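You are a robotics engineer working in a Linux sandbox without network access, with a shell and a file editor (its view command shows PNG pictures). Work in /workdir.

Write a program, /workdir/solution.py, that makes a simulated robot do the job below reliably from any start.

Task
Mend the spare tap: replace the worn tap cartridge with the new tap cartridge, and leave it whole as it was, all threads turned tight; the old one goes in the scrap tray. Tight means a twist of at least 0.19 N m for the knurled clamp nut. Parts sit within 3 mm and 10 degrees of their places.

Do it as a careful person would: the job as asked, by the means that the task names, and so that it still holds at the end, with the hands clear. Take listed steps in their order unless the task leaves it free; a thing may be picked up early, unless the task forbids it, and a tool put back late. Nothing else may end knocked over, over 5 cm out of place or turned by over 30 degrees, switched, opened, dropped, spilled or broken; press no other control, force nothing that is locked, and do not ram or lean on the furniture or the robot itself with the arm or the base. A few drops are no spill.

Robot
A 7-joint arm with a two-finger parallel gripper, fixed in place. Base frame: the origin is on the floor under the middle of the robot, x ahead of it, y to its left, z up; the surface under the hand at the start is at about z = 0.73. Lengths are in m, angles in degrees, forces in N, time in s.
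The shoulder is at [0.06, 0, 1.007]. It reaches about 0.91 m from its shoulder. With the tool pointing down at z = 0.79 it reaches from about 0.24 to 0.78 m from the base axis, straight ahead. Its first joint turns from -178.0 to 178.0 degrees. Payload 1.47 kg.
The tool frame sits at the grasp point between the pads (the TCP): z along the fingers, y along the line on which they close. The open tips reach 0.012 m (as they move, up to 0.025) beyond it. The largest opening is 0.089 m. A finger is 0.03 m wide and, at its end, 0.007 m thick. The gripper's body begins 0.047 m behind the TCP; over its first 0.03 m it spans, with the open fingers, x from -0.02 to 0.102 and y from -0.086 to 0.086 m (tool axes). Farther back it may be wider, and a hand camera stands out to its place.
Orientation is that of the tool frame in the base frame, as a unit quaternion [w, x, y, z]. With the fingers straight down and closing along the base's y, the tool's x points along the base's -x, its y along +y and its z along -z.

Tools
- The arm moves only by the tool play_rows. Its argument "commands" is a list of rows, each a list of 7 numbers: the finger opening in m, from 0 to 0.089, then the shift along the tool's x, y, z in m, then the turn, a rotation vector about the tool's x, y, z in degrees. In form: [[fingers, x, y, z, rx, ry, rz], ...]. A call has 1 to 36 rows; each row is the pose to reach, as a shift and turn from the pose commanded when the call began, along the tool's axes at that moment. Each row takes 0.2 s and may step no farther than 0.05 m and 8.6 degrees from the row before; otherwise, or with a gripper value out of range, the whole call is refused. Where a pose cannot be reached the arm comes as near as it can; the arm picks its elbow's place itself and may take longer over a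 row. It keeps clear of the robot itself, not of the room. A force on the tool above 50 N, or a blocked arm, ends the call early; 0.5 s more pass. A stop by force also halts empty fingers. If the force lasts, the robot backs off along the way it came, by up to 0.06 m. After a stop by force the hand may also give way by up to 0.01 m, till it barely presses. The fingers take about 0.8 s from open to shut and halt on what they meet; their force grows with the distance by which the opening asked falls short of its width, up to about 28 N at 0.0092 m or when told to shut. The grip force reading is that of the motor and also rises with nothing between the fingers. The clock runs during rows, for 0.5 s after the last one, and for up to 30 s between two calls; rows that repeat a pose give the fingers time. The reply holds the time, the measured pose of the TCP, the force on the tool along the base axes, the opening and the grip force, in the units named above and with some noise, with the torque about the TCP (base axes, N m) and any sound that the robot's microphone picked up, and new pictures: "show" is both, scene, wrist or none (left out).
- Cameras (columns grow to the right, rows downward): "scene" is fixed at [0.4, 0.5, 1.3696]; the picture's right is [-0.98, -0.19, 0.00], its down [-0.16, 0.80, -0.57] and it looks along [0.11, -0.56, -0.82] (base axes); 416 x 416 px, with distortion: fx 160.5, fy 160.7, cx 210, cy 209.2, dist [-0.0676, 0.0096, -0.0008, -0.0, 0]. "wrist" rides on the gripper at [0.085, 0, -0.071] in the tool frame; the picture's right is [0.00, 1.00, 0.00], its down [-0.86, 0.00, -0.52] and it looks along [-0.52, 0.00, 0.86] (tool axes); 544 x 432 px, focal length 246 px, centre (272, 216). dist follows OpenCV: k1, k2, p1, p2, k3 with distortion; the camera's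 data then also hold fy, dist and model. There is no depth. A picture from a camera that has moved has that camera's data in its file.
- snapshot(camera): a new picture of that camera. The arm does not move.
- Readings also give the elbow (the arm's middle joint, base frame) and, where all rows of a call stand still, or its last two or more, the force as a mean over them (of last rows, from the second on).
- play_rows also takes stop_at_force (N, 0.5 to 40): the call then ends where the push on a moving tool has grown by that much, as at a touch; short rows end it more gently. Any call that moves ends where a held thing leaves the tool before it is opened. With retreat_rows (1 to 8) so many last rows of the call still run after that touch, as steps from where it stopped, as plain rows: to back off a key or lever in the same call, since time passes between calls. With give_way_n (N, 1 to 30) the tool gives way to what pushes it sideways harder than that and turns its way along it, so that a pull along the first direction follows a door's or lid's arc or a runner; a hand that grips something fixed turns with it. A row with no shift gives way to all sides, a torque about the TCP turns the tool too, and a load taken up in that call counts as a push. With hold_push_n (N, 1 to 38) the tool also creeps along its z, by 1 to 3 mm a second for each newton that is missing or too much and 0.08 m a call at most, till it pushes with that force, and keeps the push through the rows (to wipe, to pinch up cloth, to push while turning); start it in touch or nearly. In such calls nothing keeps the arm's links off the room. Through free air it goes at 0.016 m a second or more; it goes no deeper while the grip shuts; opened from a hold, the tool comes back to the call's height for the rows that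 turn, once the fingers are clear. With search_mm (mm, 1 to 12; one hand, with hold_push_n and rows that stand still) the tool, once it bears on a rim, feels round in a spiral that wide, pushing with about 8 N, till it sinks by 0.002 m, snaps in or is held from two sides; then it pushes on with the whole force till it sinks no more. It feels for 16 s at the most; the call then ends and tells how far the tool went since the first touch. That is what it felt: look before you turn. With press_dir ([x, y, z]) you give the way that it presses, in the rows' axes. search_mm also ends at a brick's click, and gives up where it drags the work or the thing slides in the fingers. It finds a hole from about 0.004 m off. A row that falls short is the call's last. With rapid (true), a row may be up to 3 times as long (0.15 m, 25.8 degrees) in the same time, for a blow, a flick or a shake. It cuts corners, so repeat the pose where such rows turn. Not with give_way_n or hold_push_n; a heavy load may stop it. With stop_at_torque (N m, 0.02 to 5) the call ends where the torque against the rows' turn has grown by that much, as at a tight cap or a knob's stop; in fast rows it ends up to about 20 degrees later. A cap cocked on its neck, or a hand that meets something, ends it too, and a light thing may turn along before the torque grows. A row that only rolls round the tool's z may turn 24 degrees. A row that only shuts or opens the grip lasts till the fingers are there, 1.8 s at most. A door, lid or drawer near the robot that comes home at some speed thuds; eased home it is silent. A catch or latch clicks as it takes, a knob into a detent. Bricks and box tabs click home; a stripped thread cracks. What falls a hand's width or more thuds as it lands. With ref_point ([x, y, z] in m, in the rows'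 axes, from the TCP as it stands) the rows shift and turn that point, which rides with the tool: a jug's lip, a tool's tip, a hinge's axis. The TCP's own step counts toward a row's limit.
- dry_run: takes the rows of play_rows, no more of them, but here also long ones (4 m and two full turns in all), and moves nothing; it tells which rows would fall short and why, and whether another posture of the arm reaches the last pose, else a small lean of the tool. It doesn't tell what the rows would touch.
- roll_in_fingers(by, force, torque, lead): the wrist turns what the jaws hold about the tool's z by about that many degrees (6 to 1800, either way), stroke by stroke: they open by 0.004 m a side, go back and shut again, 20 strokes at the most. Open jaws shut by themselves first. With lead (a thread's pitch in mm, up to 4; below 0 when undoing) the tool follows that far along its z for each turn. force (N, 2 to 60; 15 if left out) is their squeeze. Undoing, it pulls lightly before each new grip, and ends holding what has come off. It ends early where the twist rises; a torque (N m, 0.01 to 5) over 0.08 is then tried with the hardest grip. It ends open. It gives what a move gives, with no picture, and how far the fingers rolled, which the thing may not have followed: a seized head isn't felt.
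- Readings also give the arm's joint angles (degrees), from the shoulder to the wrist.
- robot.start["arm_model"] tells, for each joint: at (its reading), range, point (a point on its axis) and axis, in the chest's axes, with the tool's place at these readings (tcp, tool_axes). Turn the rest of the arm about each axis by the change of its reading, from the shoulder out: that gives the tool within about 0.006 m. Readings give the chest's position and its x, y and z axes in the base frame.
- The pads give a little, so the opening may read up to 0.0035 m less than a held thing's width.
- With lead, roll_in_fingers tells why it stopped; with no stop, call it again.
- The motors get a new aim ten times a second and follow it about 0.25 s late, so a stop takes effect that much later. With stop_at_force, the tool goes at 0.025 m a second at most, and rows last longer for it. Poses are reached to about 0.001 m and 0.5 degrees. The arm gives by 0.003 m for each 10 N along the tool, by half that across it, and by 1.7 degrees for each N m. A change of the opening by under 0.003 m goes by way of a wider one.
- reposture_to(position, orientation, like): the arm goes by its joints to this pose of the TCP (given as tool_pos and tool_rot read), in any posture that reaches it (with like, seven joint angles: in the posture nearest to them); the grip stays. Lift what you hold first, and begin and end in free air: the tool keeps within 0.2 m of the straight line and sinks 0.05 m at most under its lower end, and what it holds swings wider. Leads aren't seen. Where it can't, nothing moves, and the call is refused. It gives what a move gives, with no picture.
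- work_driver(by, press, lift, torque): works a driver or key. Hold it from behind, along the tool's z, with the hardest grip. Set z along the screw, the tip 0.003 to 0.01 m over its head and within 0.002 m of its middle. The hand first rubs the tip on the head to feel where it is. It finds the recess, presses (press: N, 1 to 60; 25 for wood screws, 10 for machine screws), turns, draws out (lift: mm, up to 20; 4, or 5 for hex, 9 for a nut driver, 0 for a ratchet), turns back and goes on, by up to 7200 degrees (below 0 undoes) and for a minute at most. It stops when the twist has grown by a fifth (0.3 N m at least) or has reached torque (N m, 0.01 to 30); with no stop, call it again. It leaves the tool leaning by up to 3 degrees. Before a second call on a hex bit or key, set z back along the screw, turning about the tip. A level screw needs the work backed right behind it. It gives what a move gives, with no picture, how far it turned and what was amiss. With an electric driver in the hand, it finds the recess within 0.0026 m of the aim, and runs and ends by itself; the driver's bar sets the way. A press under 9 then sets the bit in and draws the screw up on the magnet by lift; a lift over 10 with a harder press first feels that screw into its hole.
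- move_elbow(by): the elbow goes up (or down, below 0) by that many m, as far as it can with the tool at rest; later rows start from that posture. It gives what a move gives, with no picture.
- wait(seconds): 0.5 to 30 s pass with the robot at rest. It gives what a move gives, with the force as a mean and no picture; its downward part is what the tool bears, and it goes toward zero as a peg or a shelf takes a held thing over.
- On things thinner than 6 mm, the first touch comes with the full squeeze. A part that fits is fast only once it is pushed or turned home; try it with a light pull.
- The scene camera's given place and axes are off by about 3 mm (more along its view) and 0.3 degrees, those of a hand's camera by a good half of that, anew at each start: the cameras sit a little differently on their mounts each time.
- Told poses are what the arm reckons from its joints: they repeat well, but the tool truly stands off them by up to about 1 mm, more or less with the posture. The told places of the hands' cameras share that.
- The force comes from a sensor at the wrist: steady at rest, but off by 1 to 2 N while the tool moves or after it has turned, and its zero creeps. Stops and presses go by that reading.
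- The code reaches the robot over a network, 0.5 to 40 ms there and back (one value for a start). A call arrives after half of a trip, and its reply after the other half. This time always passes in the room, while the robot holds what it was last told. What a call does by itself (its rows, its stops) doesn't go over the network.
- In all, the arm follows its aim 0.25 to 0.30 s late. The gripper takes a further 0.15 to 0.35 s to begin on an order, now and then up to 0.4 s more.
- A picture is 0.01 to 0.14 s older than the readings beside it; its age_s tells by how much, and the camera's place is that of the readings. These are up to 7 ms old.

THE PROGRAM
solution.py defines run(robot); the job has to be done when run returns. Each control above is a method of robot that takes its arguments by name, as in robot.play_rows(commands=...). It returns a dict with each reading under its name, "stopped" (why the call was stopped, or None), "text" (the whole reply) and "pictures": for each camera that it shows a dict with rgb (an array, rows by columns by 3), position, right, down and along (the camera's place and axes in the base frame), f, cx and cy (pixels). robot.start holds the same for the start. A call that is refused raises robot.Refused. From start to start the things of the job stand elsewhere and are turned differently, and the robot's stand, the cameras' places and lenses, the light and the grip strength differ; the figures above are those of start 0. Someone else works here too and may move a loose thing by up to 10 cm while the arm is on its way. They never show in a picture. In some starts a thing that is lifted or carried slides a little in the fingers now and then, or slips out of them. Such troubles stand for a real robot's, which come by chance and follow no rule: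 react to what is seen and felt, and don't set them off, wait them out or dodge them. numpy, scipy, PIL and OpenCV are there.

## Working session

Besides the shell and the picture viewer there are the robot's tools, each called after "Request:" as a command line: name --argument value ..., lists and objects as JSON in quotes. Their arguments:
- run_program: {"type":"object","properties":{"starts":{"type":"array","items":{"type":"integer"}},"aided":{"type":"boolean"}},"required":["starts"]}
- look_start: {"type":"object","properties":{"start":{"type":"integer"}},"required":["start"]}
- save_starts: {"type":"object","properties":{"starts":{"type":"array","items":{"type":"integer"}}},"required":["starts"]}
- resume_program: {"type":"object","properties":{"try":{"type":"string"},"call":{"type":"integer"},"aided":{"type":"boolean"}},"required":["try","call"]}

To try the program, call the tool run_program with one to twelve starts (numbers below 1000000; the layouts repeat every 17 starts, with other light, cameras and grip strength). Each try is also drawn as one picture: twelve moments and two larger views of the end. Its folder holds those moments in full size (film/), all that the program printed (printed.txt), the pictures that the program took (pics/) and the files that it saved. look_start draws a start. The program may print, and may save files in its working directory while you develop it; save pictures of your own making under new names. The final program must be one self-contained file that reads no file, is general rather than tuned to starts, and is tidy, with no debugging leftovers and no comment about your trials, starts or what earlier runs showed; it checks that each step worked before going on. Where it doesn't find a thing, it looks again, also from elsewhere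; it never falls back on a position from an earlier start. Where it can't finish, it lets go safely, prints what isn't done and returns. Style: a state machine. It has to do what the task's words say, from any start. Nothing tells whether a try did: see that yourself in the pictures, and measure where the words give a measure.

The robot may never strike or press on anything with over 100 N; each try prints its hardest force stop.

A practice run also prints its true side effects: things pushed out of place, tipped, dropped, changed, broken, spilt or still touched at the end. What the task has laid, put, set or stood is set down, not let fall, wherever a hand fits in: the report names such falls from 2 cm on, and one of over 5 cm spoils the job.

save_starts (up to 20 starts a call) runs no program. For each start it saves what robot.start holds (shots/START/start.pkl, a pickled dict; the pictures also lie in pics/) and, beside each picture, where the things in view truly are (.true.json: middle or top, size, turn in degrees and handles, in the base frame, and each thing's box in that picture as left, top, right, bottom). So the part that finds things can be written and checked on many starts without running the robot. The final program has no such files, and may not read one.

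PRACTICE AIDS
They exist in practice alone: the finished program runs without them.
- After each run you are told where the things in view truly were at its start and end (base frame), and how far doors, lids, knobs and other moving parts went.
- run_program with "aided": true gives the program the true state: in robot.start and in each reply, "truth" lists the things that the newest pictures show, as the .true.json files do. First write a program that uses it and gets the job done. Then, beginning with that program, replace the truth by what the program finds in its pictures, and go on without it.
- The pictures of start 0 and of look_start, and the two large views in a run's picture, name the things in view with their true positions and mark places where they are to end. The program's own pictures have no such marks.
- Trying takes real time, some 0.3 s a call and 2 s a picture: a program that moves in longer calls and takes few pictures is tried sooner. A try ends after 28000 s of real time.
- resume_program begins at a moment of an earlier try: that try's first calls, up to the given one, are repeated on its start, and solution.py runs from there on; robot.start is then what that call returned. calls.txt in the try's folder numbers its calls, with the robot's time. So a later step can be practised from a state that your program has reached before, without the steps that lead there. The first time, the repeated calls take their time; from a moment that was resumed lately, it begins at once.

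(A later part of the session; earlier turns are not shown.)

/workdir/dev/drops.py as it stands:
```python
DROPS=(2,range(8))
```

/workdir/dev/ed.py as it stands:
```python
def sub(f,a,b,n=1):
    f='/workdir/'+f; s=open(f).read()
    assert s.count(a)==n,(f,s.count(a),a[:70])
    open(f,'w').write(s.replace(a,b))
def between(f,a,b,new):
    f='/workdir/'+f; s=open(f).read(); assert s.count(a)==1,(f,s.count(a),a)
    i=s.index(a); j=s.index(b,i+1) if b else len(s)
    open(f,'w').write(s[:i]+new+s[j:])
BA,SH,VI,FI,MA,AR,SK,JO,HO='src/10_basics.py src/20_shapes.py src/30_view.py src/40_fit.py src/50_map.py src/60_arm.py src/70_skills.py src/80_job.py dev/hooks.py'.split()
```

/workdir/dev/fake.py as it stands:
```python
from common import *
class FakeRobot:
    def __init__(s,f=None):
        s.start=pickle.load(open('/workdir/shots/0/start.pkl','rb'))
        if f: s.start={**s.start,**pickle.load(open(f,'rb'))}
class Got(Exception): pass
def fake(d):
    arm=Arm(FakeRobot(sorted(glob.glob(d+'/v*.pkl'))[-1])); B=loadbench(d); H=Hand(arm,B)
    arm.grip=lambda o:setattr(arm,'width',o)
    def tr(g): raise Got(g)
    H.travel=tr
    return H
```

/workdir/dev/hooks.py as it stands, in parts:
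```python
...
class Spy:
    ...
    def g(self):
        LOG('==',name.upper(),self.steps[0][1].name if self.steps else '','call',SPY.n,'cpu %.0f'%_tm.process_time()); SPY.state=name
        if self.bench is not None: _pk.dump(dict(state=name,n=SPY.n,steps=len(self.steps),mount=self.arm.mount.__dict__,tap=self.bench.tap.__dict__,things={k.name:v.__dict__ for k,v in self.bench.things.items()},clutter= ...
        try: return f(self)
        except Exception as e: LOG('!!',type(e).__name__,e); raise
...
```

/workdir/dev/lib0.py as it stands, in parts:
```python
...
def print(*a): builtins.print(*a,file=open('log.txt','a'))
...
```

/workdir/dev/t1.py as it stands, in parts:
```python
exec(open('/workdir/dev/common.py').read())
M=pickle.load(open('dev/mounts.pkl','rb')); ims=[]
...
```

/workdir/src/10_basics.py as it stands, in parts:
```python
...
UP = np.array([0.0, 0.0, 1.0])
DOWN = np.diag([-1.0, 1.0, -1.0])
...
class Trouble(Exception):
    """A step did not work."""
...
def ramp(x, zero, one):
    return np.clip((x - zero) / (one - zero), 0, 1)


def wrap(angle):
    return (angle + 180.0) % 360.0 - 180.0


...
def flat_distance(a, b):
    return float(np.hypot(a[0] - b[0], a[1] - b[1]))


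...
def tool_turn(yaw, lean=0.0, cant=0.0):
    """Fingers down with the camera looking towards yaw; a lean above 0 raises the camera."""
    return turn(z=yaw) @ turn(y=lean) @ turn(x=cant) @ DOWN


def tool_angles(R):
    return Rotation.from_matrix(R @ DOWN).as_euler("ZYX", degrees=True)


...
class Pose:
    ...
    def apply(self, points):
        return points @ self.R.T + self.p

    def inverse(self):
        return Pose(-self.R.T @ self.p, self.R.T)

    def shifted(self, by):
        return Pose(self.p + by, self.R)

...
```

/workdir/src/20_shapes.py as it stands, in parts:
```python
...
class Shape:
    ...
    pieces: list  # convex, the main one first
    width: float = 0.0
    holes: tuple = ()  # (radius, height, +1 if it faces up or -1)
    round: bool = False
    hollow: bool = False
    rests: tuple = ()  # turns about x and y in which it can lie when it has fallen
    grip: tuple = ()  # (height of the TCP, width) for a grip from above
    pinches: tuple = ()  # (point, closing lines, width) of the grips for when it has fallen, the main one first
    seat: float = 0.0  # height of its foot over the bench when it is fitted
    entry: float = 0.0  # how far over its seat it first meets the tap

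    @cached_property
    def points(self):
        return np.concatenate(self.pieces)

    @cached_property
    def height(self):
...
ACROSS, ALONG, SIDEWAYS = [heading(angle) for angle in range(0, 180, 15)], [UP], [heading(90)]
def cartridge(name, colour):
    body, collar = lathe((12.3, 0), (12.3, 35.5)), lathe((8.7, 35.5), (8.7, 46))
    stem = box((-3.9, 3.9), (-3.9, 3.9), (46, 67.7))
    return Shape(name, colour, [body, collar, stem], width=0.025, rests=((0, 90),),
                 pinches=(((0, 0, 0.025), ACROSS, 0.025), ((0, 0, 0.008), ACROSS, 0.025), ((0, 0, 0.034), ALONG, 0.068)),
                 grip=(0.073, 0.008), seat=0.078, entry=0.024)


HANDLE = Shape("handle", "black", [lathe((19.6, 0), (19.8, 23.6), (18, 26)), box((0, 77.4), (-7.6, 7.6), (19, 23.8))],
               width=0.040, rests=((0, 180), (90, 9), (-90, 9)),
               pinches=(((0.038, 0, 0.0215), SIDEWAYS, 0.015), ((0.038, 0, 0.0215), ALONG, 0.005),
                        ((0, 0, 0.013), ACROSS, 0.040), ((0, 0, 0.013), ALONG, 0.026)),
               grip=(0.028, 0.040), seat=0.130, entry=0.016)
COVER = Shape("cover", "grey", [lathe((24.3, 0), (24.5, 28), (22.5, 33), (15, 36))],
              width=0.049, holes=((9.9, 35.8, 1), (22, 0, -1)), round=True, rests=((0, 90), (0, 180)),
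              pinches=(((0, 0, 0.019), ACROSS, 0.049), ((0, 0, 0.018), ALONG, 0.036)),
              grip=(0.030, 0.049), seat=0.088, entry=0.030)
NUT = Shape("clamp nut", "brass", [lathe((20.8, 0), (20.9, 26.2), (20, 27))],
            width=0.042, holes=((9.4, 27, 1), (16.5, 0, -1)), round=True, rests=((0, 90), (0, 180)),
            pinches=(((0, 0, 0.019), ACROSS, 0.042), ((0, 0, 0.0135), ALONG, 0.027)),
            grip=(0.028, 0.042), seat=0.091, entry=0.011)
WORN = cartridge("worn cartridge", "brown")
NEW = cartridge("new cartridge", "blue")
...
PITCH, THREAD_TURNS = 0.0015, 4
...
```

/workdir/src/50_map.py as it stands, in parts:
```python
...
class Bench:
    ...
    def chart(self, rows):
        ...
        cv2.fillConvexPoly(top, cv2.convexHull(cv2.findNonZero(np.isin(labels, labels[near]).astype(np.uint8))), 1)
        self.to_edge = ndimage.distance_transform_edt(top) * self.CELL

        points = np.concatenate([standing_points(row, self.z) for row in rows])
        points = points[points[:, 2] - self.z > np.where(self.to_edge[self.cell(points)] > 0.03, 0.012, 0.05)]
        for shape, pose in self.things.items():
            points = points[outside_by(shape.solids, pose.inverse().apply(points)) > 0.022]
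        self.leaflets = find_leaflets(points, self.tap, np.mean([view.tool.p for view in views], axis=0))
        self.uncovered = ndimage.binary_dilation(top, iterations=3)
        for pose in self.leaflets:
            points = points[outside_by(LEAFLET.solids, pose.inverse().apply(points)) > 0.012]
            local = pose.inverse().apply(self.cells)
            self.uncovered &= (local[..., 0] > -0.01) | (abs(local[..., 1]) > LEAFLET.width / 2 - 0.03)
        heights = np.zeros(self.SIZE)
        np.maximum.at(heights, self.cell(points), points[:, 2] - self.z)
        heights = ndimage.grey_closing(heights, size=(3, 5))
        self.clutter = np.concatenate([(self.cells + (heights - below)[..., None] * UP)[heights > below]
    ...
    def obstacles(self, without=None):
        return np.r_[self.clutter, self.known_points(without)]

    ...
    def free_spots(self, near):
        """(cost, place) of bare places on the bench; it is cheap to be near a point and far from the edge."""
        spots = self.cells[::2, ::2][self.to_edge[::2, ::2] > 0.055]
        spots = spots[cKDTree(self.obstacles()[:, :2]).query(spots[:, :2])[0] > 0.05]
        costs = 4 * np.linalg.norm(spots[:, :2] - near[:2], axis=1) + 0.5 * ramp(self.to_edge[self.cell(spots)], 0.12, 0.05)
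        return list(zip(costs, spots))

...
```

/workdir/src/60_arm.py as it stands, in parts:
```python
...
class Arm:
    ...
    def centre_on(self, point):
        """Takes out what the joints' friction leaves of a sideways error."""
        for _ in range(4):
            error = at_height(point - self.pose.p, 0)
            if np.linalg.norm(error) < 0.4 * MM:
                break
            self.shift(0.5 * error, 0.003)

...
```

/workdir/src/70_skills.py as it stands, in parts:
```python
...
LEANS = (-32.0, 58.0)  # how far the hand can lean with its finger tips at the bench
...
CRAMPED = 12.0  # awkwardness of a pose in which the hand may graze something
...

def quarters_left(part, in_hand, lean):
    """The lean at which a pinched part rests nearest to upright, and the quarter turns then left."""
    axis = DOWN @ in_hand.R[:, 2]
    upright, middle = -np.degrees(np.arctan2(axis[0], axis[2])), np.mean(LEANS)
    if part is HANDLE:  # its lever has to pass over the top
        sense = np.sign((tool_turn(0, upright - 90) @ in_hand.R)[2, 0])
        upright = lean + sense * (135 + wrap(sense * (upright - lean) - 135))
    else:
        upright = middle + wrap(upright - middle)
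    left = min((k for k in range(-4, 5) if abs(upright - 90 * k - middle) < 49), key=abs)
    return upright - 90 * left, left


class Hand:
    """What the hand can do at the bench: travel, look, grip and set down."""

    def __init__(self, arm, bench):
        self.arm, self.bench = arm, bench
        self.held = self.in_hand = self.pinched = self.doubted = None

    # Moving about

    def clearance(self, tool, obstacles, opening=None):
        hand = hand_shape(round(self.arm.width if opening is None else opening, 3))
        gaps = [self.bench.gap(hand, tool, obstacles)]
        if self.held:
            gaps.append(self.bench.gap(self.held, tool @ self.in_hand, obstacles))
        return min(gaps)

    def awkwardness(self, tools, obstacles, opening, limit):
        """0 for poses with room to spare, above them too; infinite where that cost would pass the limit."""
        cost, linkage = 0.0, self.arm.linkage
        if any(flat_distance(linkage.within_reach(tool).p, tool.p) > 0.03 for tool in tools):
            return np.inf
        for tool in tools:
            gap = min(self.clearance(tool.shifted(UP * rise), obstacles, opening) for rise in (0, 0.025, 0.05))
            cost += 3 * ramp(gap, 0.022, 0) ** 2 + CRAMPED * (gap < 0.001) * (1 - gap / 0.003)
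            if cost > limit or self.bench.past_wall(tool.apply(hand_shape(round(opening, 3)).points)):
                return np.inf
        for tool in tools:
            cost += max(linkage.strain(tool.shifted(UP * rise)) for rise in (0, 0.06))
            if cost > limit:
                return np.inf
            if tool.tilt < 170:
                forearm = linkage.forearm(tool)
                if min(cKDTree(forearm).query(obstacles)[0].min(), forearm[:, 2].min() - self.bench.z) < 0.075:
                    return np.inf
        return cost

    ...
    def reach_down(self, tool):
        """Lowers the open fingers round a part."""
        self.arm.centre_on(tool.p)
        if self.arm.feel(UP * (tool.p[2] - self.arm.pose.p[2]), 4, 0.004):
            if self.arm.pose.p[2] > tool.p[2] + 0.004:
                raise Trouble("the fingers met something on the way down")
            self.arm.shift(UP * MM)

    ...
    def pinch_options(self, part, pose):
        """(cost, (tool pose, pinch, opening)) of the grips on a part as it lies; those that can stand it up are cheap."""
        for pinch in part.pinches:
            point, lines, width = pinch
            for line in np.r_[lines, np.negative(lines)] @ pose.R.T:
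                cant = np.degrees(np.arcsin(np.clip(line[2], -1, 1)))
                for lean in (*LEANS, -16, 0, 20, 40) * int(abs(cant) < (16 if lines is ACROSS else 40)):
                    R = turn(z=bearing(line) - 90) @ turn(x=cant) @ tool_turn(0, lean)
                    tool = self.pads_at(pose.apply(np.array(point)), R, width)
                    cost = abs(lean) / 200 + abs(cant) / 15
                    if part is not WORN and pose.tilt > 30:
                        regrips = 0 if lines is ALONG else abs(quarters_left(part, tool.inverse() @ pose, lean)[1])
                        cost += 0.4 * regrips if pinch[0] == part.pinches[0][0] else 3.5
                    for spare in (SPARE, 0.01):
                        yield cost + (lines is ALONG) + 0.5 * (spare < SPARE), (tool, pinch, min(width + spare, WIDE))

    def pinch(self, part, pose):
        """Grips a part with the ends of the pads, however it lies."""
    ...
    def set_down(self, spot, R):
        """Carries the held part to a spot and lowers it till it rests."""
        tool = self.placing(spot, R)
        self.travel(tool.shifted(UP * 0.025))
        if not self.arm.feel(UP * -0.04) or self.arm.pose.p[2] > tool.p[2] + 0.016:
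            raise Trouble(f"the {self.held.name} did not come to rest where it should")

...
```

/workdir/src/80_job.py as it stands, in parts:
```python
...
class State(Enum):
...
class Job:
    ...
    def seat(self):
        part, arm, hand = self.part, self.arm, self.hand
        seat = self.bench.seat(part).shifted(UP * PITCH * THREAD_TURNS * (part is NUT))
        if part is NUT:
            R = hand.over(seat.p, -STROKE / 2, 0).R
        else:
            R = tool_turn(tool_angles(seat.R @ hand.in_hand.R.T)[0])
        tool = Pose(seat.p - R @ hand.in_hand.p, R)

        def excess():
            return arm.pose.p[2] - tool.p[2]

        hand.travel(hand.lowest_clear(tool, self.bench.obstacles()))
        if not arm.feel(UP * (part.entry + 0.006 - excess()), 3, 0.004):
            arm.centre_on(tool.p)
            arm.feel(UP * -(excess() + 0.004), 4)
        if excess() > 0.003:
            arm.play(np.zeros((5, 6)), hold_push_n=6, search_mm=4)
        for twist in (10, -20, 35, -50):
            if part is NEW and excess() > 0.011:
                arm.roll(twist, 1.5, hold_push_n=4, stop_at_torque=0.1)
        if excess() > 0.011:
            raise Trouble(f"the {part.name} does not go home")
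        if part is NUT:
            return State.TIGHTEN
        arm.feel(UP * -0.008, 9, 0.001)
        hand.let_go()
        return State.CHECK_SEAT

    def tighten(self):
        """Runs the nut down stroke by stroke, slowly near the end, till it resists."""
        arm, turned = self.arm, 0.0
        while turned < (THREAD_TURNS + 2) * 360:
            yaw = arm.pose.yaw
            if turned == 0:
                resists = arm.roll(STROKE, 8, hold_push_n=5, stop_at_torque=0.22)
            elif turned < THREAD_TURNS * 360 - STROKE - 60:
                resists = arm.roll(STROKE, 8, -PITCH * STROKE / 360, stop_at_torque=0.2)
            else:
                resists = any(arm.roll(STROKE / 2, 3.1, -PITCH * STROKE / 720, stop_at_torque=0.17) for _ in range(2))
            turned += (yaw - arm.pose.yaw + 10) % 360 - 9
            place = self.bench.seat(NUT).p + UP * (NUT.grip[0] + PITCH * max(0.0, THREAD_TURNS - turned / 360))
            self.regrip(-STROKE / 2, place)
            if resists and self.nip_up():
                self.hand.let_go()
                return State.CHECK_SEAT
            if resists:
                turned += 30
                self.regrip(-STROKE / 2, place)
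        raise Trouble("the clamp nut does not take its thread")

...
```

View /workdir/pics/a.png

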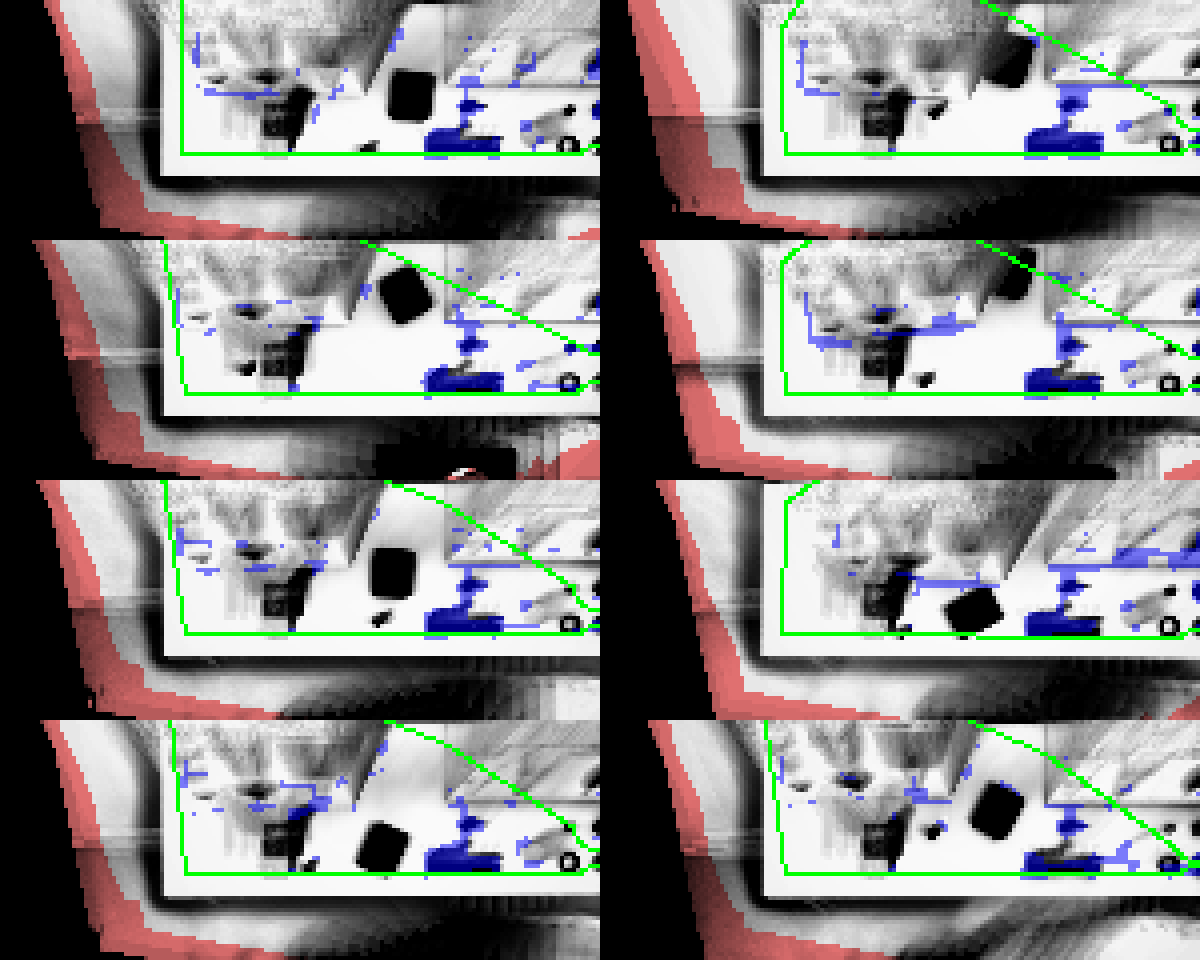

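```bash
cd /workdir; cat > /tmp/e5.py <<'EOF'
import sys; sys.path.insert(0,'/workdir/dev')
from ed import *
sub(MA,'self.uncovered = ndimage.binary_dilation(top, iterations=3)','self.uncovered = ndimage.binary_dilation(np.maximum.accumulate(top[::-1])[::-1], iterations=3)')
sub(MA,'''        """(cost, place) of bare places on the bench; it is cheap to be near a point and far from the edge."""
        spots = self.cells[::2, ::2][self.to_edge[::2, ::2] > 0.055]
''','''        """(cost, place) of bare places around the tap; it is cheap to be near a point and far from the edge."""
        spots = self.cells[::2, ::2][self.to_edge[::2, ::2] > 0.055]
        spots = spots[np.linalg.norm(spots - self.tap.p, axis=1) < 0.38]
''')
sub(SH,'''    seat: float = 0.0  #''','''    settles: float = 4.0  # from how far off upright it rocks onto its foot
    seat: float = 0.0  #''')
sub(SH,'''                 pinches=(((0, 0, 0.025), ACROSS, 0.025), ((0, 0, 0.008), ACROSS, 0.025), ((0, 0, 0.034), ALONG, 0.068)),
                 grip=(0.073, 0.008), seat''','''                 pinches=(((0, 0, 0.025), ACROSS, 0.025), ((0, 0, 0.008), ACROSS, 0.025),
                          ((0, 0, 0.064), ACROSS, 0.009), ((0, 0, 0.034), ALONG, 0.068)),
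                 settles=8, grip=(0.073, 0.008), seat''')
sub(SH,'grip=(0.030, 0.049), seat','settles=32, grip=(0.030, 0.049), seat')
sub(SH,'grip=(0.028, 0.042), seat','settles=32, grip=(0.028, 0.042), seat')
between(SK,'''def quarters_left''','''class Hand:''','''def quarters_left(part, in_hand, lean):
    """The lean at which to set a pinched part down next, and the quarter turns then left till it stands."""
    axis = DOWN @ in_hand.R[:, 2]
    upright, middle = -np.degrees(np.arctan2(axis[0], axis[2])), np.mean(LEANS)
    if part is HANDLE:  # its lever has to pass over the top
        sense = np.sign((tool_turn(0, upright - 90) @ in_hand.R)[2, 0])
        upright = lean + sense * (135 + wrap(sense * (upright - lean) - 135))
    else:
        upright = middle + wrap(upright - middle)
    if abs(upright - middle) < 46 + part.settles:
        return upright - np.clip(upright, -part.settles, part.settles) * (abs(upright) > 20), 0
    left = round((upright - middle) / 90)
    return upright - 90 * left, left


''')
sub(SK,'for lean in (*LEANS, -16, 0, 20, 40) *','for lean in (*LEANS, -16, 0, 14, 28, 43) *')
sub(SK,'''                        regrips = 0 if lines is ALONG else abs(quarters_left(part, tool.inverse() @ pose, lean)[1])
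                        cost += 0.4 * regrips if pinch[0] == part.pinches[0][0] else 3.5
''','''                        later, left = (0, 0) if lines is ALONG else quarters_left(part, tool.inverse() @ pose, lean)
                        cost += abs(later) / 100 + abs(left) if pinch[0] == part.pinches[0][0] else 4.5
''')
sub(SK,'''        self.held = self.in_hand = self.pinched = self.doubted = None
''','''        self.held = self.in_hand = self.pinched = self.doubted = None
        self.balked = []  # poses on the way to which the hand met something
''')
sub(SK,'''            if cost > limit or self.bench.past_wall''','''            cost += sum(CRAMPED * ramp(flat_distance(tool.p, other.p), 0.03, 0.01) * ramp(np.sum(tool.R * other.R), 2.7, 2.95)
                        for other in self.balked)
            if cost > limit or self.bench.past_wall''')
sub(SK,'''                raise Trouble("the fingers met something on the way down")''','''                self.balked.append(tool)
                raise Trouble("the fingers met something on the way down")''')
sub(SK,'''            raise Trouble(f"the {self.held.name} did not come to rest where it should")''','''            self.bench.clutter = np.r_[self.bench.clutter, [spot]]
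            raise Trouble(f"the {self.held.name} did not come to rest where it should")''')
sub(JO,'while turned < (THREAD_TURNS + 2) * 360:','while turned < 2 * THREAD_TURNS * 360:')
sub(JO,'''        if part is NUT:
            return State.TIGHTEN
''','''        if part is NUT:
            if excess() > 0.003:
                arm.centre_on(tool.p)
            return State.TIGHTEN
''')
EOF
python /tmp/e5.py && dev/build dev/hooks.py dev/drops.py
cat > /tmp/a.py <<'EOF'
from fake import *
for d,part in (('020_start27',WORN),('018_start3',COVER),('018_start7',NEW),('018_start7',WORN)):
    H=fake('/workdir/runs/'+d); B=H.bench
    if part not in B.things or B.things[part].tilt<30: continue
    pose=B.things[part]; t=time.time()
    try: H.pinch(part,pose)
    except Got as g:
        T=g.args[0].shifted(-UP*0.05); print(d,part.name,tool_angles(T.R),H.arm.width,'gap',H.clearance(T,B.obstacles(part)),'local',pose.inverse().apply(T.apply(np.array([0,0,0.018]))),time.time()-t)
    except Trouble as e: print(d,e)
EOF
dev/py /tmp/a.py
```

```text
020_start27 worn cartridge [111.2278   0.     -15.    ] 0.047 gap 0.003520831476182887 local [-0.0018 -0.0005  0.008 ] 3.0980000495910645
018_start3 cover [-112.9394  -32.        0.    ] 0.057999999999999996 gap 0.011387608590666648 local [-0.0011  0.0007  0.018 ] 0.651559591293335
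018_start7 new cartridge [169.9782 -15.441  -15.5757] 0.035 gap 0.001190094742920672 local [-0.0046  0.0005  0.0245] 1.0720949172973633
```

```bash
cd /workdir; cat > /tmp/e6.py <<'EOF'
import sys; sys.path.insert(0,'/workdir/dev')
from ed import *
sub(SK,'cost += 3 * ramp(gap, 0.022, 0) ** 2 + CRAMPED * (gap < 0.001) * (1 - gap / 0.003)','cost += np.interp(gap, [-0.01, 0, 0.002, 0.006, 0.014, 0.022], [5 * CRAMPED, CRAMPED, 6, 1.6, 0.4, 0])')
EOF
python /tmp/e6.py && dev/build dev/hooks.py dev/drops.py; dev/py /tmp/a.py
```

```text
020_start27 worn cartridge [111.2278   0.     -15.    ] 0.047 gap 0.003520831476182887 local [-0.0018 -0.0005  0.008 ] 2.0657825469970703
018_start3 cover [-112.9394  -32.        0.    ] 0.057999999999999996 gap 0.011387608590666648 local [-0.0011  0.0007  0.018 ] 0.5031287670135498
018_start7 new cartridge [75.7338  0.      0.    ] 0.078 gap 0.005620301031219389 local [0.004 0.    0.034] 1.848583459854126
```

Request:
run_program --starts '[27,19,35,37,38,39,40,41,42,45,48,50]' --aided true

```text
start 27: the program ran to its end; ended at 818 s after 405 calls; force stops 0; side effects: none; picture: runs/021_start27/film.png
truly, at the start (base frame, m): tap cartridge middle [0.502, 0.171, 0.764], turned -168.0 degrees; tap cover middle [0.485, 0.3, 0.836], turned -90.0 degrees; tap handle middle [0.456, 0.3, 0.873], turned -90.0 degrees; scrap top [0.629, -0.012, 0.734], turned -107.0 degrees
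truly, at the end (base frame, m): tap cover middle [0.485, 0.3, 0.836], turned -90.0 degrees; tap handle middle [0.456, 0.3, 0.873], turned -90.0 degrees; worn tap cartridge middle [0.628, -0.016, 0.768], turned -19.0 degrees; scrap top [0.629, -0.012, 0.734], turned -107.0 degrees; tap leaflet middle [0.649, 0.285, 0.863], turned -94.0 degrees
PUT_ASIDE: it slipped out of the fingers
SCRAP: it slipped out of the fingers
The tap is mended and the worn cartridge is in the scrap tray.

start 19: the program ran to its end; ended at 981 s after 465 calls; force stops 0; side effects: none; picture: runs/021_start19/film.png
truly, at the start (base frame, m): tap cartridge middle [0.462, -0.048, 0.764], turned 115.0 degrees; tap cover middle [0.661, 0.046, 0.836], turned -135.0 degrees; tap handle middle [0.641, 0.067, 0.873], turned -135.0 degrees; scrap top [0.477, -0.22, 0.734], turned -142.0 degrees; pump barrel middle [0.347, -0.184, 0.792], turned -45.0 degrees; dispenser leaflet middle [0.36, -0.529, 0.863], turned -135.0 degrees; valve ball middle [0.311, -0.22, 0.761], turned -45.0 degrees; dispenser jar middle [0.198, -0.368, 0.782], turned -135.0 degrees; pump piston middle [0.251, -0.279, 0.759], turned -45.0 degrees; pump head middle [0.349, -0.315, 0.741], turned -45.0 degrees; pump spring middle [0.282, -0.248, 0.749], turned -45.0 degrees; drying block middle [0.3, -0.23, 0.752], turned 45.0 degrees; scrap tray middle [0.477, -0.22, 0.742], turned -142.0 degrees
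truly, at the end (base frame, m): 
PUT_ASIDE: it slipped out of the fingers
SEAT: it slipped out of the fingers
SEAT: the clamp nut does not go home
SEAT: the clamp nut does not go home
SEAT: the clamp nut does not go home
SEAT: the clamp nut does not go home
SEAT: the clamp nut does not go home
SEAT: the clamp nut does not go home
SEAT: the clamp nut does not go home
Not done: fit the clamp nut; fit the cover; fit the handle

start 35: the program ran to its end; ended at 654 s after 295 calls; force stops 0; side effects: tr cover on the floor; picture: runs/021_start35/film.png
truly, at the start (base frame, m): tap cartridge middle [0.493, 0.181, 0.764], turned -3.0 degrees; tap cover middle [0.485, 0.3, 0.836], turned -90.0 degrees; tap handle middle [0.456, 0.3, 0.873], turned -90.0 degrees; scrap top [0.556, 0.009, 0.734], turned -109.0 degrees
truly, at the end (base frame, m): tap cartridge middle [0.494, 0.177, 0.764], turned -1.0 degrees; knurled clamp nut middle [0.485, 0.3, 0.834], turned -90.0 degrees; worn tap cartridge middle [0.483, 0.3, 0.842], turned -90.0 degrees; scrap top [0.556, 0.009, 0.734], turned -109.0 degrees; pump barrel middle [0.425, -0.085, 0.792], turned 0.0 degrees; valve ball middle [0.425, -0.136, 0.761], turned 0.0 degrees; drying block middle [0.425, -0.151, 0.752], turned 90.0 degrees; pump spring middle [0.425, -0.176, 0.749], turned 0.0 degrees; pump piston middle [0.425, -0.22, 0.759], turned 0.0 degrees; pump head middle [0.52, -0.176, 0.741], turned 0.0 degrees; dispenser jar middle [0.45, -0.32, 0.782], turned -90.0 degrees; scrap tray middle [0.556, 0.009, 0.742], turned -109.0 degrees; jar gasket middle [0.425, -0.415, 0.734], turned 0.0 degrees; dispenser leaflet middle [0.679, -0.32, 0.863], turned -90.0 degrees
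PUT_ASIDE: it slipped out of the fingers
LOCATE: the cover is nowhere to be seen
LOCATE: the cover is nowhere to be seen
LOCATE: the cover is nowhere to be seen
Not done: take off the cover; take off the clamp nut; scrap the worn cartridge; fit the new cartridge; fit the clamp nut; fit the cover; fit the handle

start 37: the program ran to its end; ended at 787 s after 402 calls; force stops 0; side effects: none; picture: runs/021_start37/film.png
truly, at the start (base frame, m): tap cartridge middle [0.472, 0.154, 0.764], turned 46.0 degrees; tap cover middle [0.535, 0.35, 0.836], turned -90.0 degrees; tap handle middle [0.506, 0.35, 0.873], turned -90.0 degrees; scrap top [0.649, 0.017, 0.734], turned -79.0 degrees; pump barrel middle [0.475, -0.035, 0.792], turned 0.0 degrees; valve ball middle [0.475, -0.086, 0.761], turned 0.0 degrees; drying block middle [0.475, -0.101, 0.752], turned 90.0 degrees; pump spring middle [0.475, -0.126, 0.749], turned 0.0 degrees; pump piston middle [0.475, -0.17, 0.759], turned 0.0 degrees; pump head middle [0.57, -0.126, 0.741], turned 0.0 degrees
truly, at the end (base frame, m): tap cover middle [0.535, 0.35, 0.836], turned -89.0 degrees; tap handle middle [0.506, 0.35, 0.873], turned -90.0 degrees; worn tap cartridge middle [0.648, 0.017, 0.768], turned 170.0 degrees; scrap top [0.649, 0.017, 0.734], turned -79.0 degrees; tap leaflet middle [0.692, 0.322, 0.863], turned -92.0 degrees
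SEAT: it slipped out of the fingers
SEAT: it slipped out of the fingers
The tap is mended and the worn cartridge is in the scrap tray.

start 38: the program ran to its end; ended at 934 s after 471 calls; force stops 0; side effects: none; picture: runs/021_start38/film.png
truly, at the start (base frame, m): tap cartridge middle [0.454, -0.013, 0.764], turned 87.0 degrees; tap cover middle [0.435, 0.3, 0.836], turned -90.0 degrees; tap handle middle [0.406, 0.3, 0.873], turned -90.0 degrees; scrap top [0.586, 0.002, 0.734], turned -101.0 degrees; pump barrel middle [0.375, -0.085, 0.792], turned 0.0 degrees; valve ball middle [0.375, -0.136, 0.761], turned 0.0 degrees; pump spring middle [0.375, -0.176, 0.749], turned 0.0 degrees; pump piston middle [0.375, -0.22, 0.759], turned 0.0 degrees; drying block middle [0.375, -0.151, 0.752], turned 90.0 degrees; pump head middle [0.47, -0.176, 0.741], turned 0.0 degrees; dispenser jar middle [0.4, -0.32, 0.782], turned -90.0 degrees; dispenser leaflet middle [0.629, -0.32, 0.863], turned -90.0 degrees
truly, at the end (base frame, m): tap cover middle [0.435, 0.3, 0.836], turned 128.0 degrees; tap handle middle [0.406, 0.3, 0.873], turned -91.0 degrees; worn tap cartridge middle [0.584, 0.001, 0.768], turned -90.0 degrees; scrap top [0.586, 0.002, 0.734], turned -101.0 degrees; tap leaflet middle [0.606, 0.312, 0.863], turned -84.0 degrees
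SEAT: it slipped out of the fingers
SEAT: it slipped out of the fingers
PICK_UP: the cover is no longer where it was seen
The tap is mended and the worn cartridge is in the scrap tray.

start 39: the program ran to its end; ended at 843 s after 320 calls; force stops 0; side effects: tr handle on the floor; picture: runs/021_start39/film.png
truly, at the start (base frame, m): tap cartridge middle [0.118, 0.411, 0.764], turned 94.0 degrees; tap cover middle [0.06, 0.555, 0.836], turned -45.0 degrees; tap handle middle [0.04, 0.535, 0.873], turned -45.0 degrees; scrap top [0.33, 0.398, 0.734], turned -56.0 degrees; tap leaflet middle [0.187, 0.694, 0.863], turned -49.0 degrees
truly, at the end (base frame, m): tap cartridge middle [0.118, 0.411, 0.764], turned 94.0 degrees; tap cover middle [0.06, 0.555, 0.836], turned -45.0 degrees; worn tap cartridge middle [0.059, 0.554, 0.842], turned -45.0 degrees; scrap top [0.33, 0.398, 0.734], turned -56.0 degrees; tap leaflet middle [0.187, 0.694, 0.863], turned -49.0 degrees; scrap tray middle [0.33, 0.398, 0.742], turned -56.0 degrees; pump barrel middle [0.29, 0.24, 0.792], turned 45.0 degrees; pump head middle [0.422, 0.243, 0.741], turned 45.0 degrees; valve ball middle [0.326, 0.204, 0.761], turned 45.0 degrees; drying block middle [0.337, 0.194, 0.752], turned 135.0 degrees; pump spring middle [0.354, 0.176, 0.749], turned 45.0 degrees
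PULL_OFF: it slipped out of the fingers
LOCATE: the handle is nowhere to be seen
LOCATE: the handle is nowhere to be seen
LOCATE: the handle is nowhere to be seen
Not done: take off the handle; take off the cover; take off the clamp nut; scrap the worn cartridge; fit the new cartridge; fit the clamp nut; fit the cover; fit the handle

start 40: the program ran to its end; ended at 533 s after 263 calls; force stops 0; side effects: none; picture: runs/021_start40/film.png
truly, at the start (base frame, m): tap cartridge middle [0.6, 0.276, 0.764], turned -71.0 degrees; tap cover middle [0.585, 0.4, 0.836], turned -90.0 degrees; tap handle middle [0.556, 0.4, 0.873], turned -90.0 degrees; scrap top [0.653, 0.115, 0.734], turned -119.0 degrees
truly, at the end (base frame, m): tap cartridge middle [0.577, 0.315, 0.741], turned -6.0 degrees; knurled clamp nut middle [0.555, 0.499, 0.743], turned -24.0 degrees; tap cover middle [0.516, 0.14, 0.748], turned -90.0 degrees; tap handle middle [0.554, 0.22, 0.743], turned -150.0 degrees; worn tap cartridge middle [0.648, 0.116, 0.768], turned -91.0 degrees; scrap top [0.653, 0.115, 0.734], turned -119.0 degrees; tap leaflet middle [0.789, 0.438, 0.863], turned -90.0 degrees; scrap tray middle [0.653, 0.115, 0.742], turned -119.0 degrees; pump barrel middle [0.525, 0.015, 0.792], turned 0.0 degrees; drying block middle [0.525, -0.051, 0.752], turned 90.0 degrees
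SEAT: it slipped out of the fingers
STAND_UP: there is no room to put the new cartridge down
STAND_UP: there is no room to put the new cartridge down
STAND_UP: there is no room to put the new cartridge down
STAND_UP: there is no room to put the new cartridge down
STAND_UP: there is no room to put the new cartridge down
STAND_UP: there is no room to put the new cartridge down
STAND_UP: there is no room to put the new cartridge down
STAND_UP: there is no room to put the new cartridge down
STAND_UP: there is no room to put the new cartridge down
STAND_UP: there is no room to put the new cartridge down
STAND_UP: there is no room to put the new cartridge down
STAND_UP: there is no room to put the new cartridge down
STAND_UP: there is no room to put the new cartridge down
Not done: fit the new cartridge; fit the clamp nut; fit the cover; fit the handle

start 41: the program ran to its end; ended at 1549 s after 646 calls; force stops 0; side effects: tr handle on the floor; picture: runs/021_start41/film.png
truly, at the start (base frame, m): tap cartridge middle [0.464, 0.335, 0.764], turned -15.0 degrees; tap cover middle [0.535, 0.4, 0.836], turned -90.0 degrees; tap handle middle [0.506, 0.4, 0.873], turned -90.0 degrees; scrap top [0.507, 0.154, 0.734], turned 66.0 degrees; pump barrel middle [0.475, 0.015, 0.792], turned 0.0 degrees; valve ball middle [0.475, -0.036, 0.761], turned 0.0 degrees; drying block middle [0.475, -0.051, 0.752], turned 90.0 degrees; pump spring middle [0.475, -0.076, 0.749], turned 0.0 degrees; pump piston middle [0.475, -0.12, 0.759], turned 0.0 degrees; pump head middle [0.57, -0.076, 0.741], turned 0.0 degrees; scrap tray middle [0.507, 0.154, 0.742], turned 66.0 degrees; dispenser jar middle [0.5, -0.22, 0.782], turned -90.0 degrees
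truly, at the end (base frame, m): tap cover middle [0.535, 0.4, 0.836], turned -88.0 degrees; tap handle middle [0.335, -0.028, 0.013], turned 164.0 degrees; worn tap cartridge middle [0.502, 0.153, 0.768], turned -94.0 degrees; scrap top [0.506, 0.15, 0.734], turned 67.0 degrees; tap leaflet middle [0.717, 0.428, 0.863], turned -90.0 degrees; scrap tray middle [0.506, 0.15, 0.742], turned 67.0 degrees; pump barrel middle [0.475, 0.015, 0.792], turned 0.0 degrees; pump head middle [0.57, -0.076, 0.741], turned 0.0 degrees; valve ball middle [0.475, -0.036, 0.761], turned 0.0 degrees; drying block middle [0.475, -0.051, 0.752], turned 90.0 degrees
SCRAP: it slipped out of the fingers
SEAT: it slipped out of the fingers
LOCATE: the handle is nowhere to be seen
LOCATE: the handle is nowhere to be seen
LOCATE: the handle is nowhere to be seen
Not done: fit the handle

start 42: the program ran to its end; ended at 839 s after 419 calls; force stops 0; side effects: none; picture: runs/021_start42/film.png
truly, at the start (base frame, m): tap cartridge middle [0.461, 0.119, 0.764], turned 140.0 degrees; tap cover middle [0.435, 0.3, 0.836], turned -90.0 degrees; tap handle middle [0.406, 0.3, 0.873], turned -90.0 degrees; scrap top [0.542, -0.004, 0.734], turned -64.0 degrees; tap leaflet middle [0.615, 0.34, 0.863], turned -95.0 degrees
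truly, at the end (base frame, m): tap cover middle [0.435, 0.3, 0.836], turned -154.0 degrees; tap handle middle [0.406, 0.3, 0.873], turned -90.0 degrees; worn tap cartridge middle [0.538, -0.002, 0.768], turned -90.0 degrees; scrap top [0.542, -0.004, 0.734], turned -64.0 degrees; tap leaflet middle [0.615, 0.34, 0.863], turned -95.0 degrees
SEAT: it slipped out of the fingers
SEAT: it slipped out of the fingers
The tap is mended and the worn cartridge is in the scrap tray.

start 45: the program ran to its end; ended at 952 s after 452 calls; force stops 0; side effects: none; picture: runs/021_start45/film.png
truly, at the start (base frame, m): tap cartridge middle [0.568, 0.221, 0.764], turned 159.0 degrees; tap cover middle [0.585, 0.35, 0.836], turned -90.0 degrees; tap handle middle [0.556, 0.35, 0.873], turned -90.0 degrees; scrap top [0.698, 0.041, 0.734], turned -84.0 degrees; pump barrel middle [0.525, -0.035, 0.792], turned 0.0 degrees; valve ball middle [0.525, -0.086, 0.761], turned 0.0 degrees; drying block middle [0.525, -0.101, 0.752], turned 90.0 degrees; pump spring middle [0.525, -0.126, 0.749], turned 0.0 degrees; pump piston middle [0.525, -0.17, 0.759], turned 0.0 degrees
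truly, at the end (base frame, m): tap cover middle [0.585, 0.35, 0.836], turned -90.0 degrees; tap handle middle [0.556, 0.35, 0.873], turned -90.0 degrees; worn tap cartridge middle [0.698, 0.041, 0.768], turned 170.0 degrees; scrap top [0.698, 0.041, 0.734], turned -84.0 degrees; tap leaflet middle [0.743, 0.328, 0.863], turned -89.0 degrees
PUT_ASIDE: it slipped out of the fingers
SEAT: it slipped out of the fingers
The tap is mended and the worn cartridge is in the scrap tray.

start 48: the program ran to its end; ended at 762 s after 392 calls; force stops 0; side effects: none; picture: runs/021_start48/film.png
truly, at the start (base frame, m): tap cartridge middle [0.444, 0.227, 0.764], turned -126.0 degrees; tap cover middle [0.485, 0.35, 0.836], turned -90.0 degrees; tap handle middle [0.456, 0.35, 0.873], turned -90.0 degrees; scrap top [0.603, 0.053, 0.734], turned -100.0 degrees; tap leaflet middle [0.665, 0.365, 0.863], turned -95.0 degrees
truly, at the end (base frame, m): tap cover middle [0.485, 0.35, 0.836], turned -90.0 degrees; tap handle middle [0.456, 0.35, 0.873], turned -90.0 degrees; worn tap cartridge middle [0.6, 0.052, 0.768], turned -90.0 degrees; scrap top [0.603, 0.053, 0.734], turned -100.0 degrees; tap leaflet middle [0.665, 0.365, 0.863], turned -95.0 degrees
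PUT_ASIDE: it slipped out of the fingers
SEAT: it slipped out of the fingers
The tap is mended and the worn cartridge is in the scrap tray.

start 50: the program ran to its end; ended at 394 s after 193 calls; force stops 0; side effects: none; picture: runs/021_start50/film.png
truly, at the start (base frame, m): tap cartridge middle [0.405, 0.449, 0.764], turned 13.0 degrees; tap cover middle [0.485, 0.5, 0.836], turned -90.0 degrees; tap handle middle [0.456, 0.5, 0.873], turned -90.0 degrees; scrap top [0.453, 0.275, 0.734], turned 28.0 degrees; pump barrel middle [0.425, 0.115, 0.792], turned 0.0 degrees; scrap tray middle [0.453, 0.275, 0.742], turned 28.0 degrees
truly, at the end (base frame, m): tap cartridge middle [0.405, 0.449, 0.764], turned 13.0 degrees; knurled clamp nut middle [0.481, 0.496, 0.862], turned 6.0 degrees; tap cover middle [0.416, 0.601, 0.748], turned -70.0 degrees; tap handle middle [0.47, 0.399, 0.743], turned -170.0 degrees; worn tap cartridge middle [0.483, 0.5, 0.842], turned -90.0 degrees; scrap top [0.453, 0.275, 0.734], turned 28.0 degrees; tap leaflet middle [0.644, 0.398, 0.863], turned -94.0 degrees; scrap tray middle [0.453, 0.275, 0.742], turned 28.0 degrees; pump barrel middle [0.425, 0.115, 0.792], turned 0.0 degrees
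PUT_ASIDE: there is no room to put the clamp nut down
STAND_UP: there is no room to put the clamp nut down
STAND_UP: there is no room to put the clamp nut down
STAND_UP: there is no room to put the clamp nut down
STAND_UP: there is no room to put the clamp nut down
STAND_UP: there is no room to put the clamp nut down
STAND_UP: there is no room to put the clamp nut down
STAND_UP: there is no room to put the clamp nut down
STAND_UP: there is no room to put the clamp nut down
STAND_UP: there is no room to put the clamp nut down
STAND_UP: there is no room to put the clamp nut down
STAND_UP: there is no room to put the clamp nut down
STAND_UP: there is no room to put the clamp nut down
STAND_UP: there is no room to put the clamp nut down
Not done: take off the clamp nut; scrap the worn cartridge; fit the new cartridge; fit the clamp nut; fit the cover; fit the handle
```

```bash
cd /workdir; dev/sum 021 | cut -c1-900 | sed 's/\[Slipped it slipped out of the fingers\] RECOVER:..@[0-9]*/[slip]/g' | grep -A1 "start19"; dev/lg 021_start19 270 345 0.3| grep -v "raise_elbow\|look_around\|handle\|cover\|tray\|centre_on" | cut -c1-180; dev/lg 021_start39 88 100 0.3 | grep -A3 "pull_off\|close_on"
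```

```text
## runs/021_start19  110 pics cpu 68  | tap  0 9 yaw 0 | disp -3 -11 yaw 0
off:ha@90 off:co@105 [slip] LOCATE:co@110 STAND_UP:co@123 LOCATE:co@136 off:cl@194 off:wo@214 fit:ne@240 PICK_UP:cl@252 SEAT:cl@263 [slip] LOCATE:cl@268 PICK_UP:cl@281 STAND_UP:cl@281 PICK_UP:cl@296 SEAT:cl@306 [Trouble the clamp nut does not go home] RECOVER:cl@310 STAND_UP:cl@312 PICK_UP:cl@322 SEAT:cl@329 [Trouble the clamp nut does not go home] RECOVER:cl@335 STAND_UP:cl@337 PICK_UP:cl@344 SEAT:cl@355 [Trouble the clamp nut does not go home] RECOVER:cl@363 STAND_UP:cl@365 PICK_UP:cl@372 SEAT:cl@381 [Trouble the clamp nut does not go home] RECOVER:cl@386 STAND_UP:cl@388 PICK_UP:cl@395 SEAT:cl@402 [Trouble the clamp nut does not go home] RECOVER:cl@407 STAND_UP:cl@409 PICK_UP:cl@416 SEAT:cl@427 [Trouble the clamp nut does not go home] RECOVER:cl@431 STAND_UP:cl@433 PICK_UP:cl@440 SEAT:cl@447
      fit 0.36 clamp nut 782.9 210.6 743.2 yaw 179 tilt 180 | err -1.1 1.6 0.2 yaw -116 tt 180 free 3 0.5s
      fit 0.45 clamp nut 783.4 210.4 743.2 yaw -1 tilt 0 | err -0.6 1.4 0.2 yaw 64 tt 180 free 3 0.7s
      fit 0.45 clamp nut 783.4 210.3 743.2 yaw 19 tilt 0 | err -0.6 1.3 0.2 yaw 84 tt 180 free 3 0.7s
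== PICK_UP clamp nut call 281 cpu 58
== STAND_UP clamp nut call 281 cpu 58
282 stand_up/pinch/grip t567 736.5 196.7 844.5 a -44 0 -0 F 0.5 -0.1 -1.1 T -0.03 w64.4 J 29 46 -26 76 -110
283 stand_up/pinch/travel t572 779.0 210.6 817.3 a 169 14 0 F 0.0 -0.3 0.5 T 0.01 w64.4 J 5 55 -14 53 35
288 stand_up/pinch/reach_down/feel t578 779.1 211.4 767.0 a 169 14 0 F -0.1 -0.2 0.4 T 0.01 w64.4 J 4 55 -14 49 36
289 stand_up/pinch/close_on/grip t580 778.9 211.7 766.8 a 169 14 0 F 0.1 -0.1 0.3 T 0.0 w42.0 J 4 55 -14 49 36
290 stand_up/put_right/upend/free_place/find_place/travel t587 706.6 135.7 806.6 a -131 14 -0 F 0.2 -0.1 -0.8 T 0.02 w42.0 J 29 89 -17 40 -30
292 stand_up/put_right/upend/set_down/travel t589 707.1 135.6 791.5 a -131 14 0 F 0.5 -0.5 -0.4 T 0.02 w42.0 J 29 90 -17 38 -30
293 stand_up/put_right/upend/set_down/feel t592 707.1 135.7 767.0 a -131 14 0 F 0.1 0.4 0.5 T -0.01 w42.0 J 27 90 -18 35 -30 row 15: TOUCH
294 stand_up/put_right/upend/let_go/grip t594 707.1 135.7 767.0 a -131 14 0 F -0.1 0.0 0.1 T 0.0 w64.4 J 27 90 -18 35 -30
295 stand_up/confirm_resting t595 706.5 136.0 812.0 a -131 14 0 F 0.1 0.2 -0.1 T 0.0 w64.4 J 29 90 -16 40 -30
      fit 0.34 clamp nut 710.0 139.8 743.2 yaw 79 tilt 0 | err 0.0 0.8 0.2 yaw 84 tt 180 free 2 0.0s
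== PICK_UP clamp nut call 296 cpu 62
297 pick_up/grip t596 706.7 136.0 811.6 a -131 14 0 F 0.2 0.4 -0.3 T -0.01 w64.4 J 29 90 -16 40 -30
298 pick_up/travel t598 709.2 140.0 802.8 a -131 0 -0 F -0.1 0.4 0.3 T 0.0 w64.4 J 23 71 -20 60 -26
      fit 0.39 clamp nut 710.1 139.4 743.2 yaw 79 tilt 0 | err 0.1 0.4 0.2 yaw 84 tt 180 free 2 0.0s
300 pick_up t598 709.6 138.5 797.1 a -131 0 -0 F -0.6 0.1 0.1 T 0.0 w64.4 J 23 71 -20 60 -26
304 pick_up/reach_down/feel t603 709.7 139.7 758.0 a -131 0 -0 F -0.3 0.6 -0.1 T 0.0 w64.4 J 22 72 -21 56 -26
306 pick_up/close_on/grip t605 709.8 139.7 758.4 a -131 0 -0 F -0.4 0.7 0.0 T -0.01 w42.0 J 22 72 -21 56 -26
== SEAT clamp nut call 306 cpu 62
307 seat/travel t610 660.2 46.7 925.3 a -66 0 -0 F 0.2 0.7 -1.8 T -0.02 w42.0 J 39 86 -21 68 -96
308 seat/feel t614 660.5 47.3 872.6 a -66 0 -0 F 0.1 -0.3 0.4 T 0.01 w42.0 J 37 90 -24 61 -95
309 seat/feel t615 660.7 47.3 872.6 a -66 0 -0 F -0.1 0.2 0.3 T 0.0 w42.0 J 37 90 -24 61 -95 row 3: TOUCH
310 seat t632 661.7 44.7 872.5 a -66 0 0 F 1.3 2.6 2.4 T -0.02 w42.0 J 36 90 -23 61 -95 the tool went since the first touch: [0.0008, -0.0025, 0.0001]
!! Trouble the clamp nut does not go home
== RECOVER clamp nut call 310 cpu 62
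== STAND_UP clamp nut call 312 cpu 62
316 stand_up/put_right/upend/free_place/find_place/travel t644 724.7 125.1 799.4 a -126 0 -0 F -0.9 0.3 0.8 T 0.02 w42.0 J -5 67 5 60 -46
318 stand_up/put_right/upend/set_down/travel t646 724.0 125.4 783.2 a -126 0 -0 F -1.0 0.2 0.1 T 0.02 w42.0 J -5 67 5 58 -46
319 stand_up/put_right/upend/set_down/feel t649 724.6 125.2 758.7 a -126 0 -0 F 0.3 0.0 0.4 T 0.01 w42.0 J -5 68 5 56 -46 row 15: TOUCH
320 stand_up/put_right/upend/let_go/grip t651 724.5 125.1 758.6 a -126 0 -0 F 0.1 -0.2 0.4 T 0.0 w64.4 J -5 68 5 56 -46
321 stand_up/confirm_resting t652 724.0 125.1 803.0 a -126 0 -0 F -0.1 -0.1 -0.1 T 0.0 w64.4 J -5 67 5 60 -46
      fit 0.39 clamp nut 724.3 125.8 743.2 yaw 84 tilt 0 | err -0.7 0.8 0.2 yaw 83 tt 180 free 2 0.0s
== PICK_UP clamp nut call 322 cpu 63
323 pick_up/grip t653 724.3 125.3 803.3 a -126 0 -0 F 0.0 -0.4 0.1 T 0.0 w64.4 J -5 67 5 61 -46
324 pick_up/travel t654 724.0 125.5 802.2 a -126 -0 0 F -0.2 0.1 0.3 T -0.01 w64.4 J -5 66 4 61 -45
      fit 0.41 clamp nut 724.4 125.5 743.2 yaw 84 tilt 0 | err -0.6 0.5 0.2 yaw 83 tt 180 free 2 0.0s
326 pick_up t655 724.7 125.6 797.5 a -126 -0 0 F 0.2 0.2 0.1 T 0.0 w64.4 J -5 66 4 61 -45
327 pick_up/reach_down/feel t658 724.6 125.0 757.5 a -126 -0 0 F 0.2 -0.1 0.0 T 0.0 w64.4 J -5 67 4 57 -45
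329 pick_up/close_on/grip t660 724.6 125.0 757.8 a -126 -0 0 F 0.0 -0.1 0.0 T 0.0 w42.0 J -5 67 4 56 -45
== SEAT clamp nut call 329 cpu 63
330 seat/travel t665 661.0 47.5 924.7 a -66 -0 0 F 0.1 -0.2 -1.3 T -0.01 w42.0 J 4 86 -2 65 -108
331 seat/feel t668 661.0 47.4 871.8 a -66 -0 0 F 0.7 -0.4 -0.1 T 0.0 w42.0 J 4 91 -3 58 -107
334 seat/feel t671 661.5 46.5 871.8 a -66 -0 0 F -0.1 0.0 0.4 T 0.0 w42.0 J 5 90 -3 58 -107 row 3: TOUCH
335 seat t688 661.5 44.7 871.5 a -66 -0 1 F 2.4 3.1 5.6 T -0.04 w42.0 J 5 91 -3 57 -107 the tool went since the first touch: [-0.0002, -0.0019, 0.0]
!! Trouble the clamp nut does not go home
== RECOVER clamp nut call 335 cpu 63
== STAND_UP clamp nut call 337 cpu 63
338 stand_up/put_right/upend/free_place/find_place/travel t697 722.2 122.5 793.2 a -127 -1 -0 F -0.3 0.2 1.0 T 0.02 w42.0 J -2 67 1 61 -43
340 stand_up/put_right/upend/set_down/travel t699 724.2 125.1 783.1 a -126 -0 -0 F 0.0 0.3 0.9 T 0.01 w42.0 J -2 67 1 59 -44
341 stand_up/put_right/upend/set_down/feel t702 724.3 124.9 757.8 a -126 -0 -0 F -0.3 0.3 0.1 T 0.0 w42.0 J -2 67 1 57 -44 row 16: TOUCH
342 stand_up/put_right/upend/let_go/grip t704 724.3 124.9 757.8 a -126 -0 -0 F -0.2 0.2 0.0 T 0.0 w64.0 J -2 67 1 57 -44
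343 stand_up/confirm_resting t705 723.5 124.9 802.6 a -126 -0 -0 F -0.7 0.1 -0.8 T 0.0 w64.0 J -1 66 1 61 -44
      fit 0.40 clamp nut 724.4 125.6 743.2 yaw 84 tilt 0 | err -0.6 0.6 0.2 yaw 83 tt 180 free 2 0.0s
== PICK_UP clamp nut call 344 cpu 63
345 pick_up/grip t706 723.6 124.9 802.6 a -126 -0 -0 F -0.8 0.2 -0.6 T 0.0 w64.0 J -1 66 1 61 -44
88 grip_on_tap/close_on/grip t142 60.2 554.9 887.9 a -135 -0 0 F -0.3 0.2 0.1 T -0.01 w40.0 J -1 103 0 56 44
== PULL_OFF handle call 88 cpu 34
89 pull_off/feel t145 60.1 554.5 907.8 a -135 0 0 F 0.2 -0.1 -0.5 T 0.0 w40.0 J 0 102 0 58 44 heard: pop
90 pull_off/back_off t147 59.6 553.8 928.1 a -135 0 0 F 0.3 -0.1 -0.5 T 0.01 w0.0 J 0 100 0 61 44 heard: thud row 2: the held thing left the tool
!! Slipped it slipped out of the fingers
== RECOVER handle call 90 cpu 34
91 recover/rest t150 59.6 553.8 928.0 a -135 0 0 F 0.0 0.0 -0.3 T 0.0 w0.0 J 0 100 0 61 44
```

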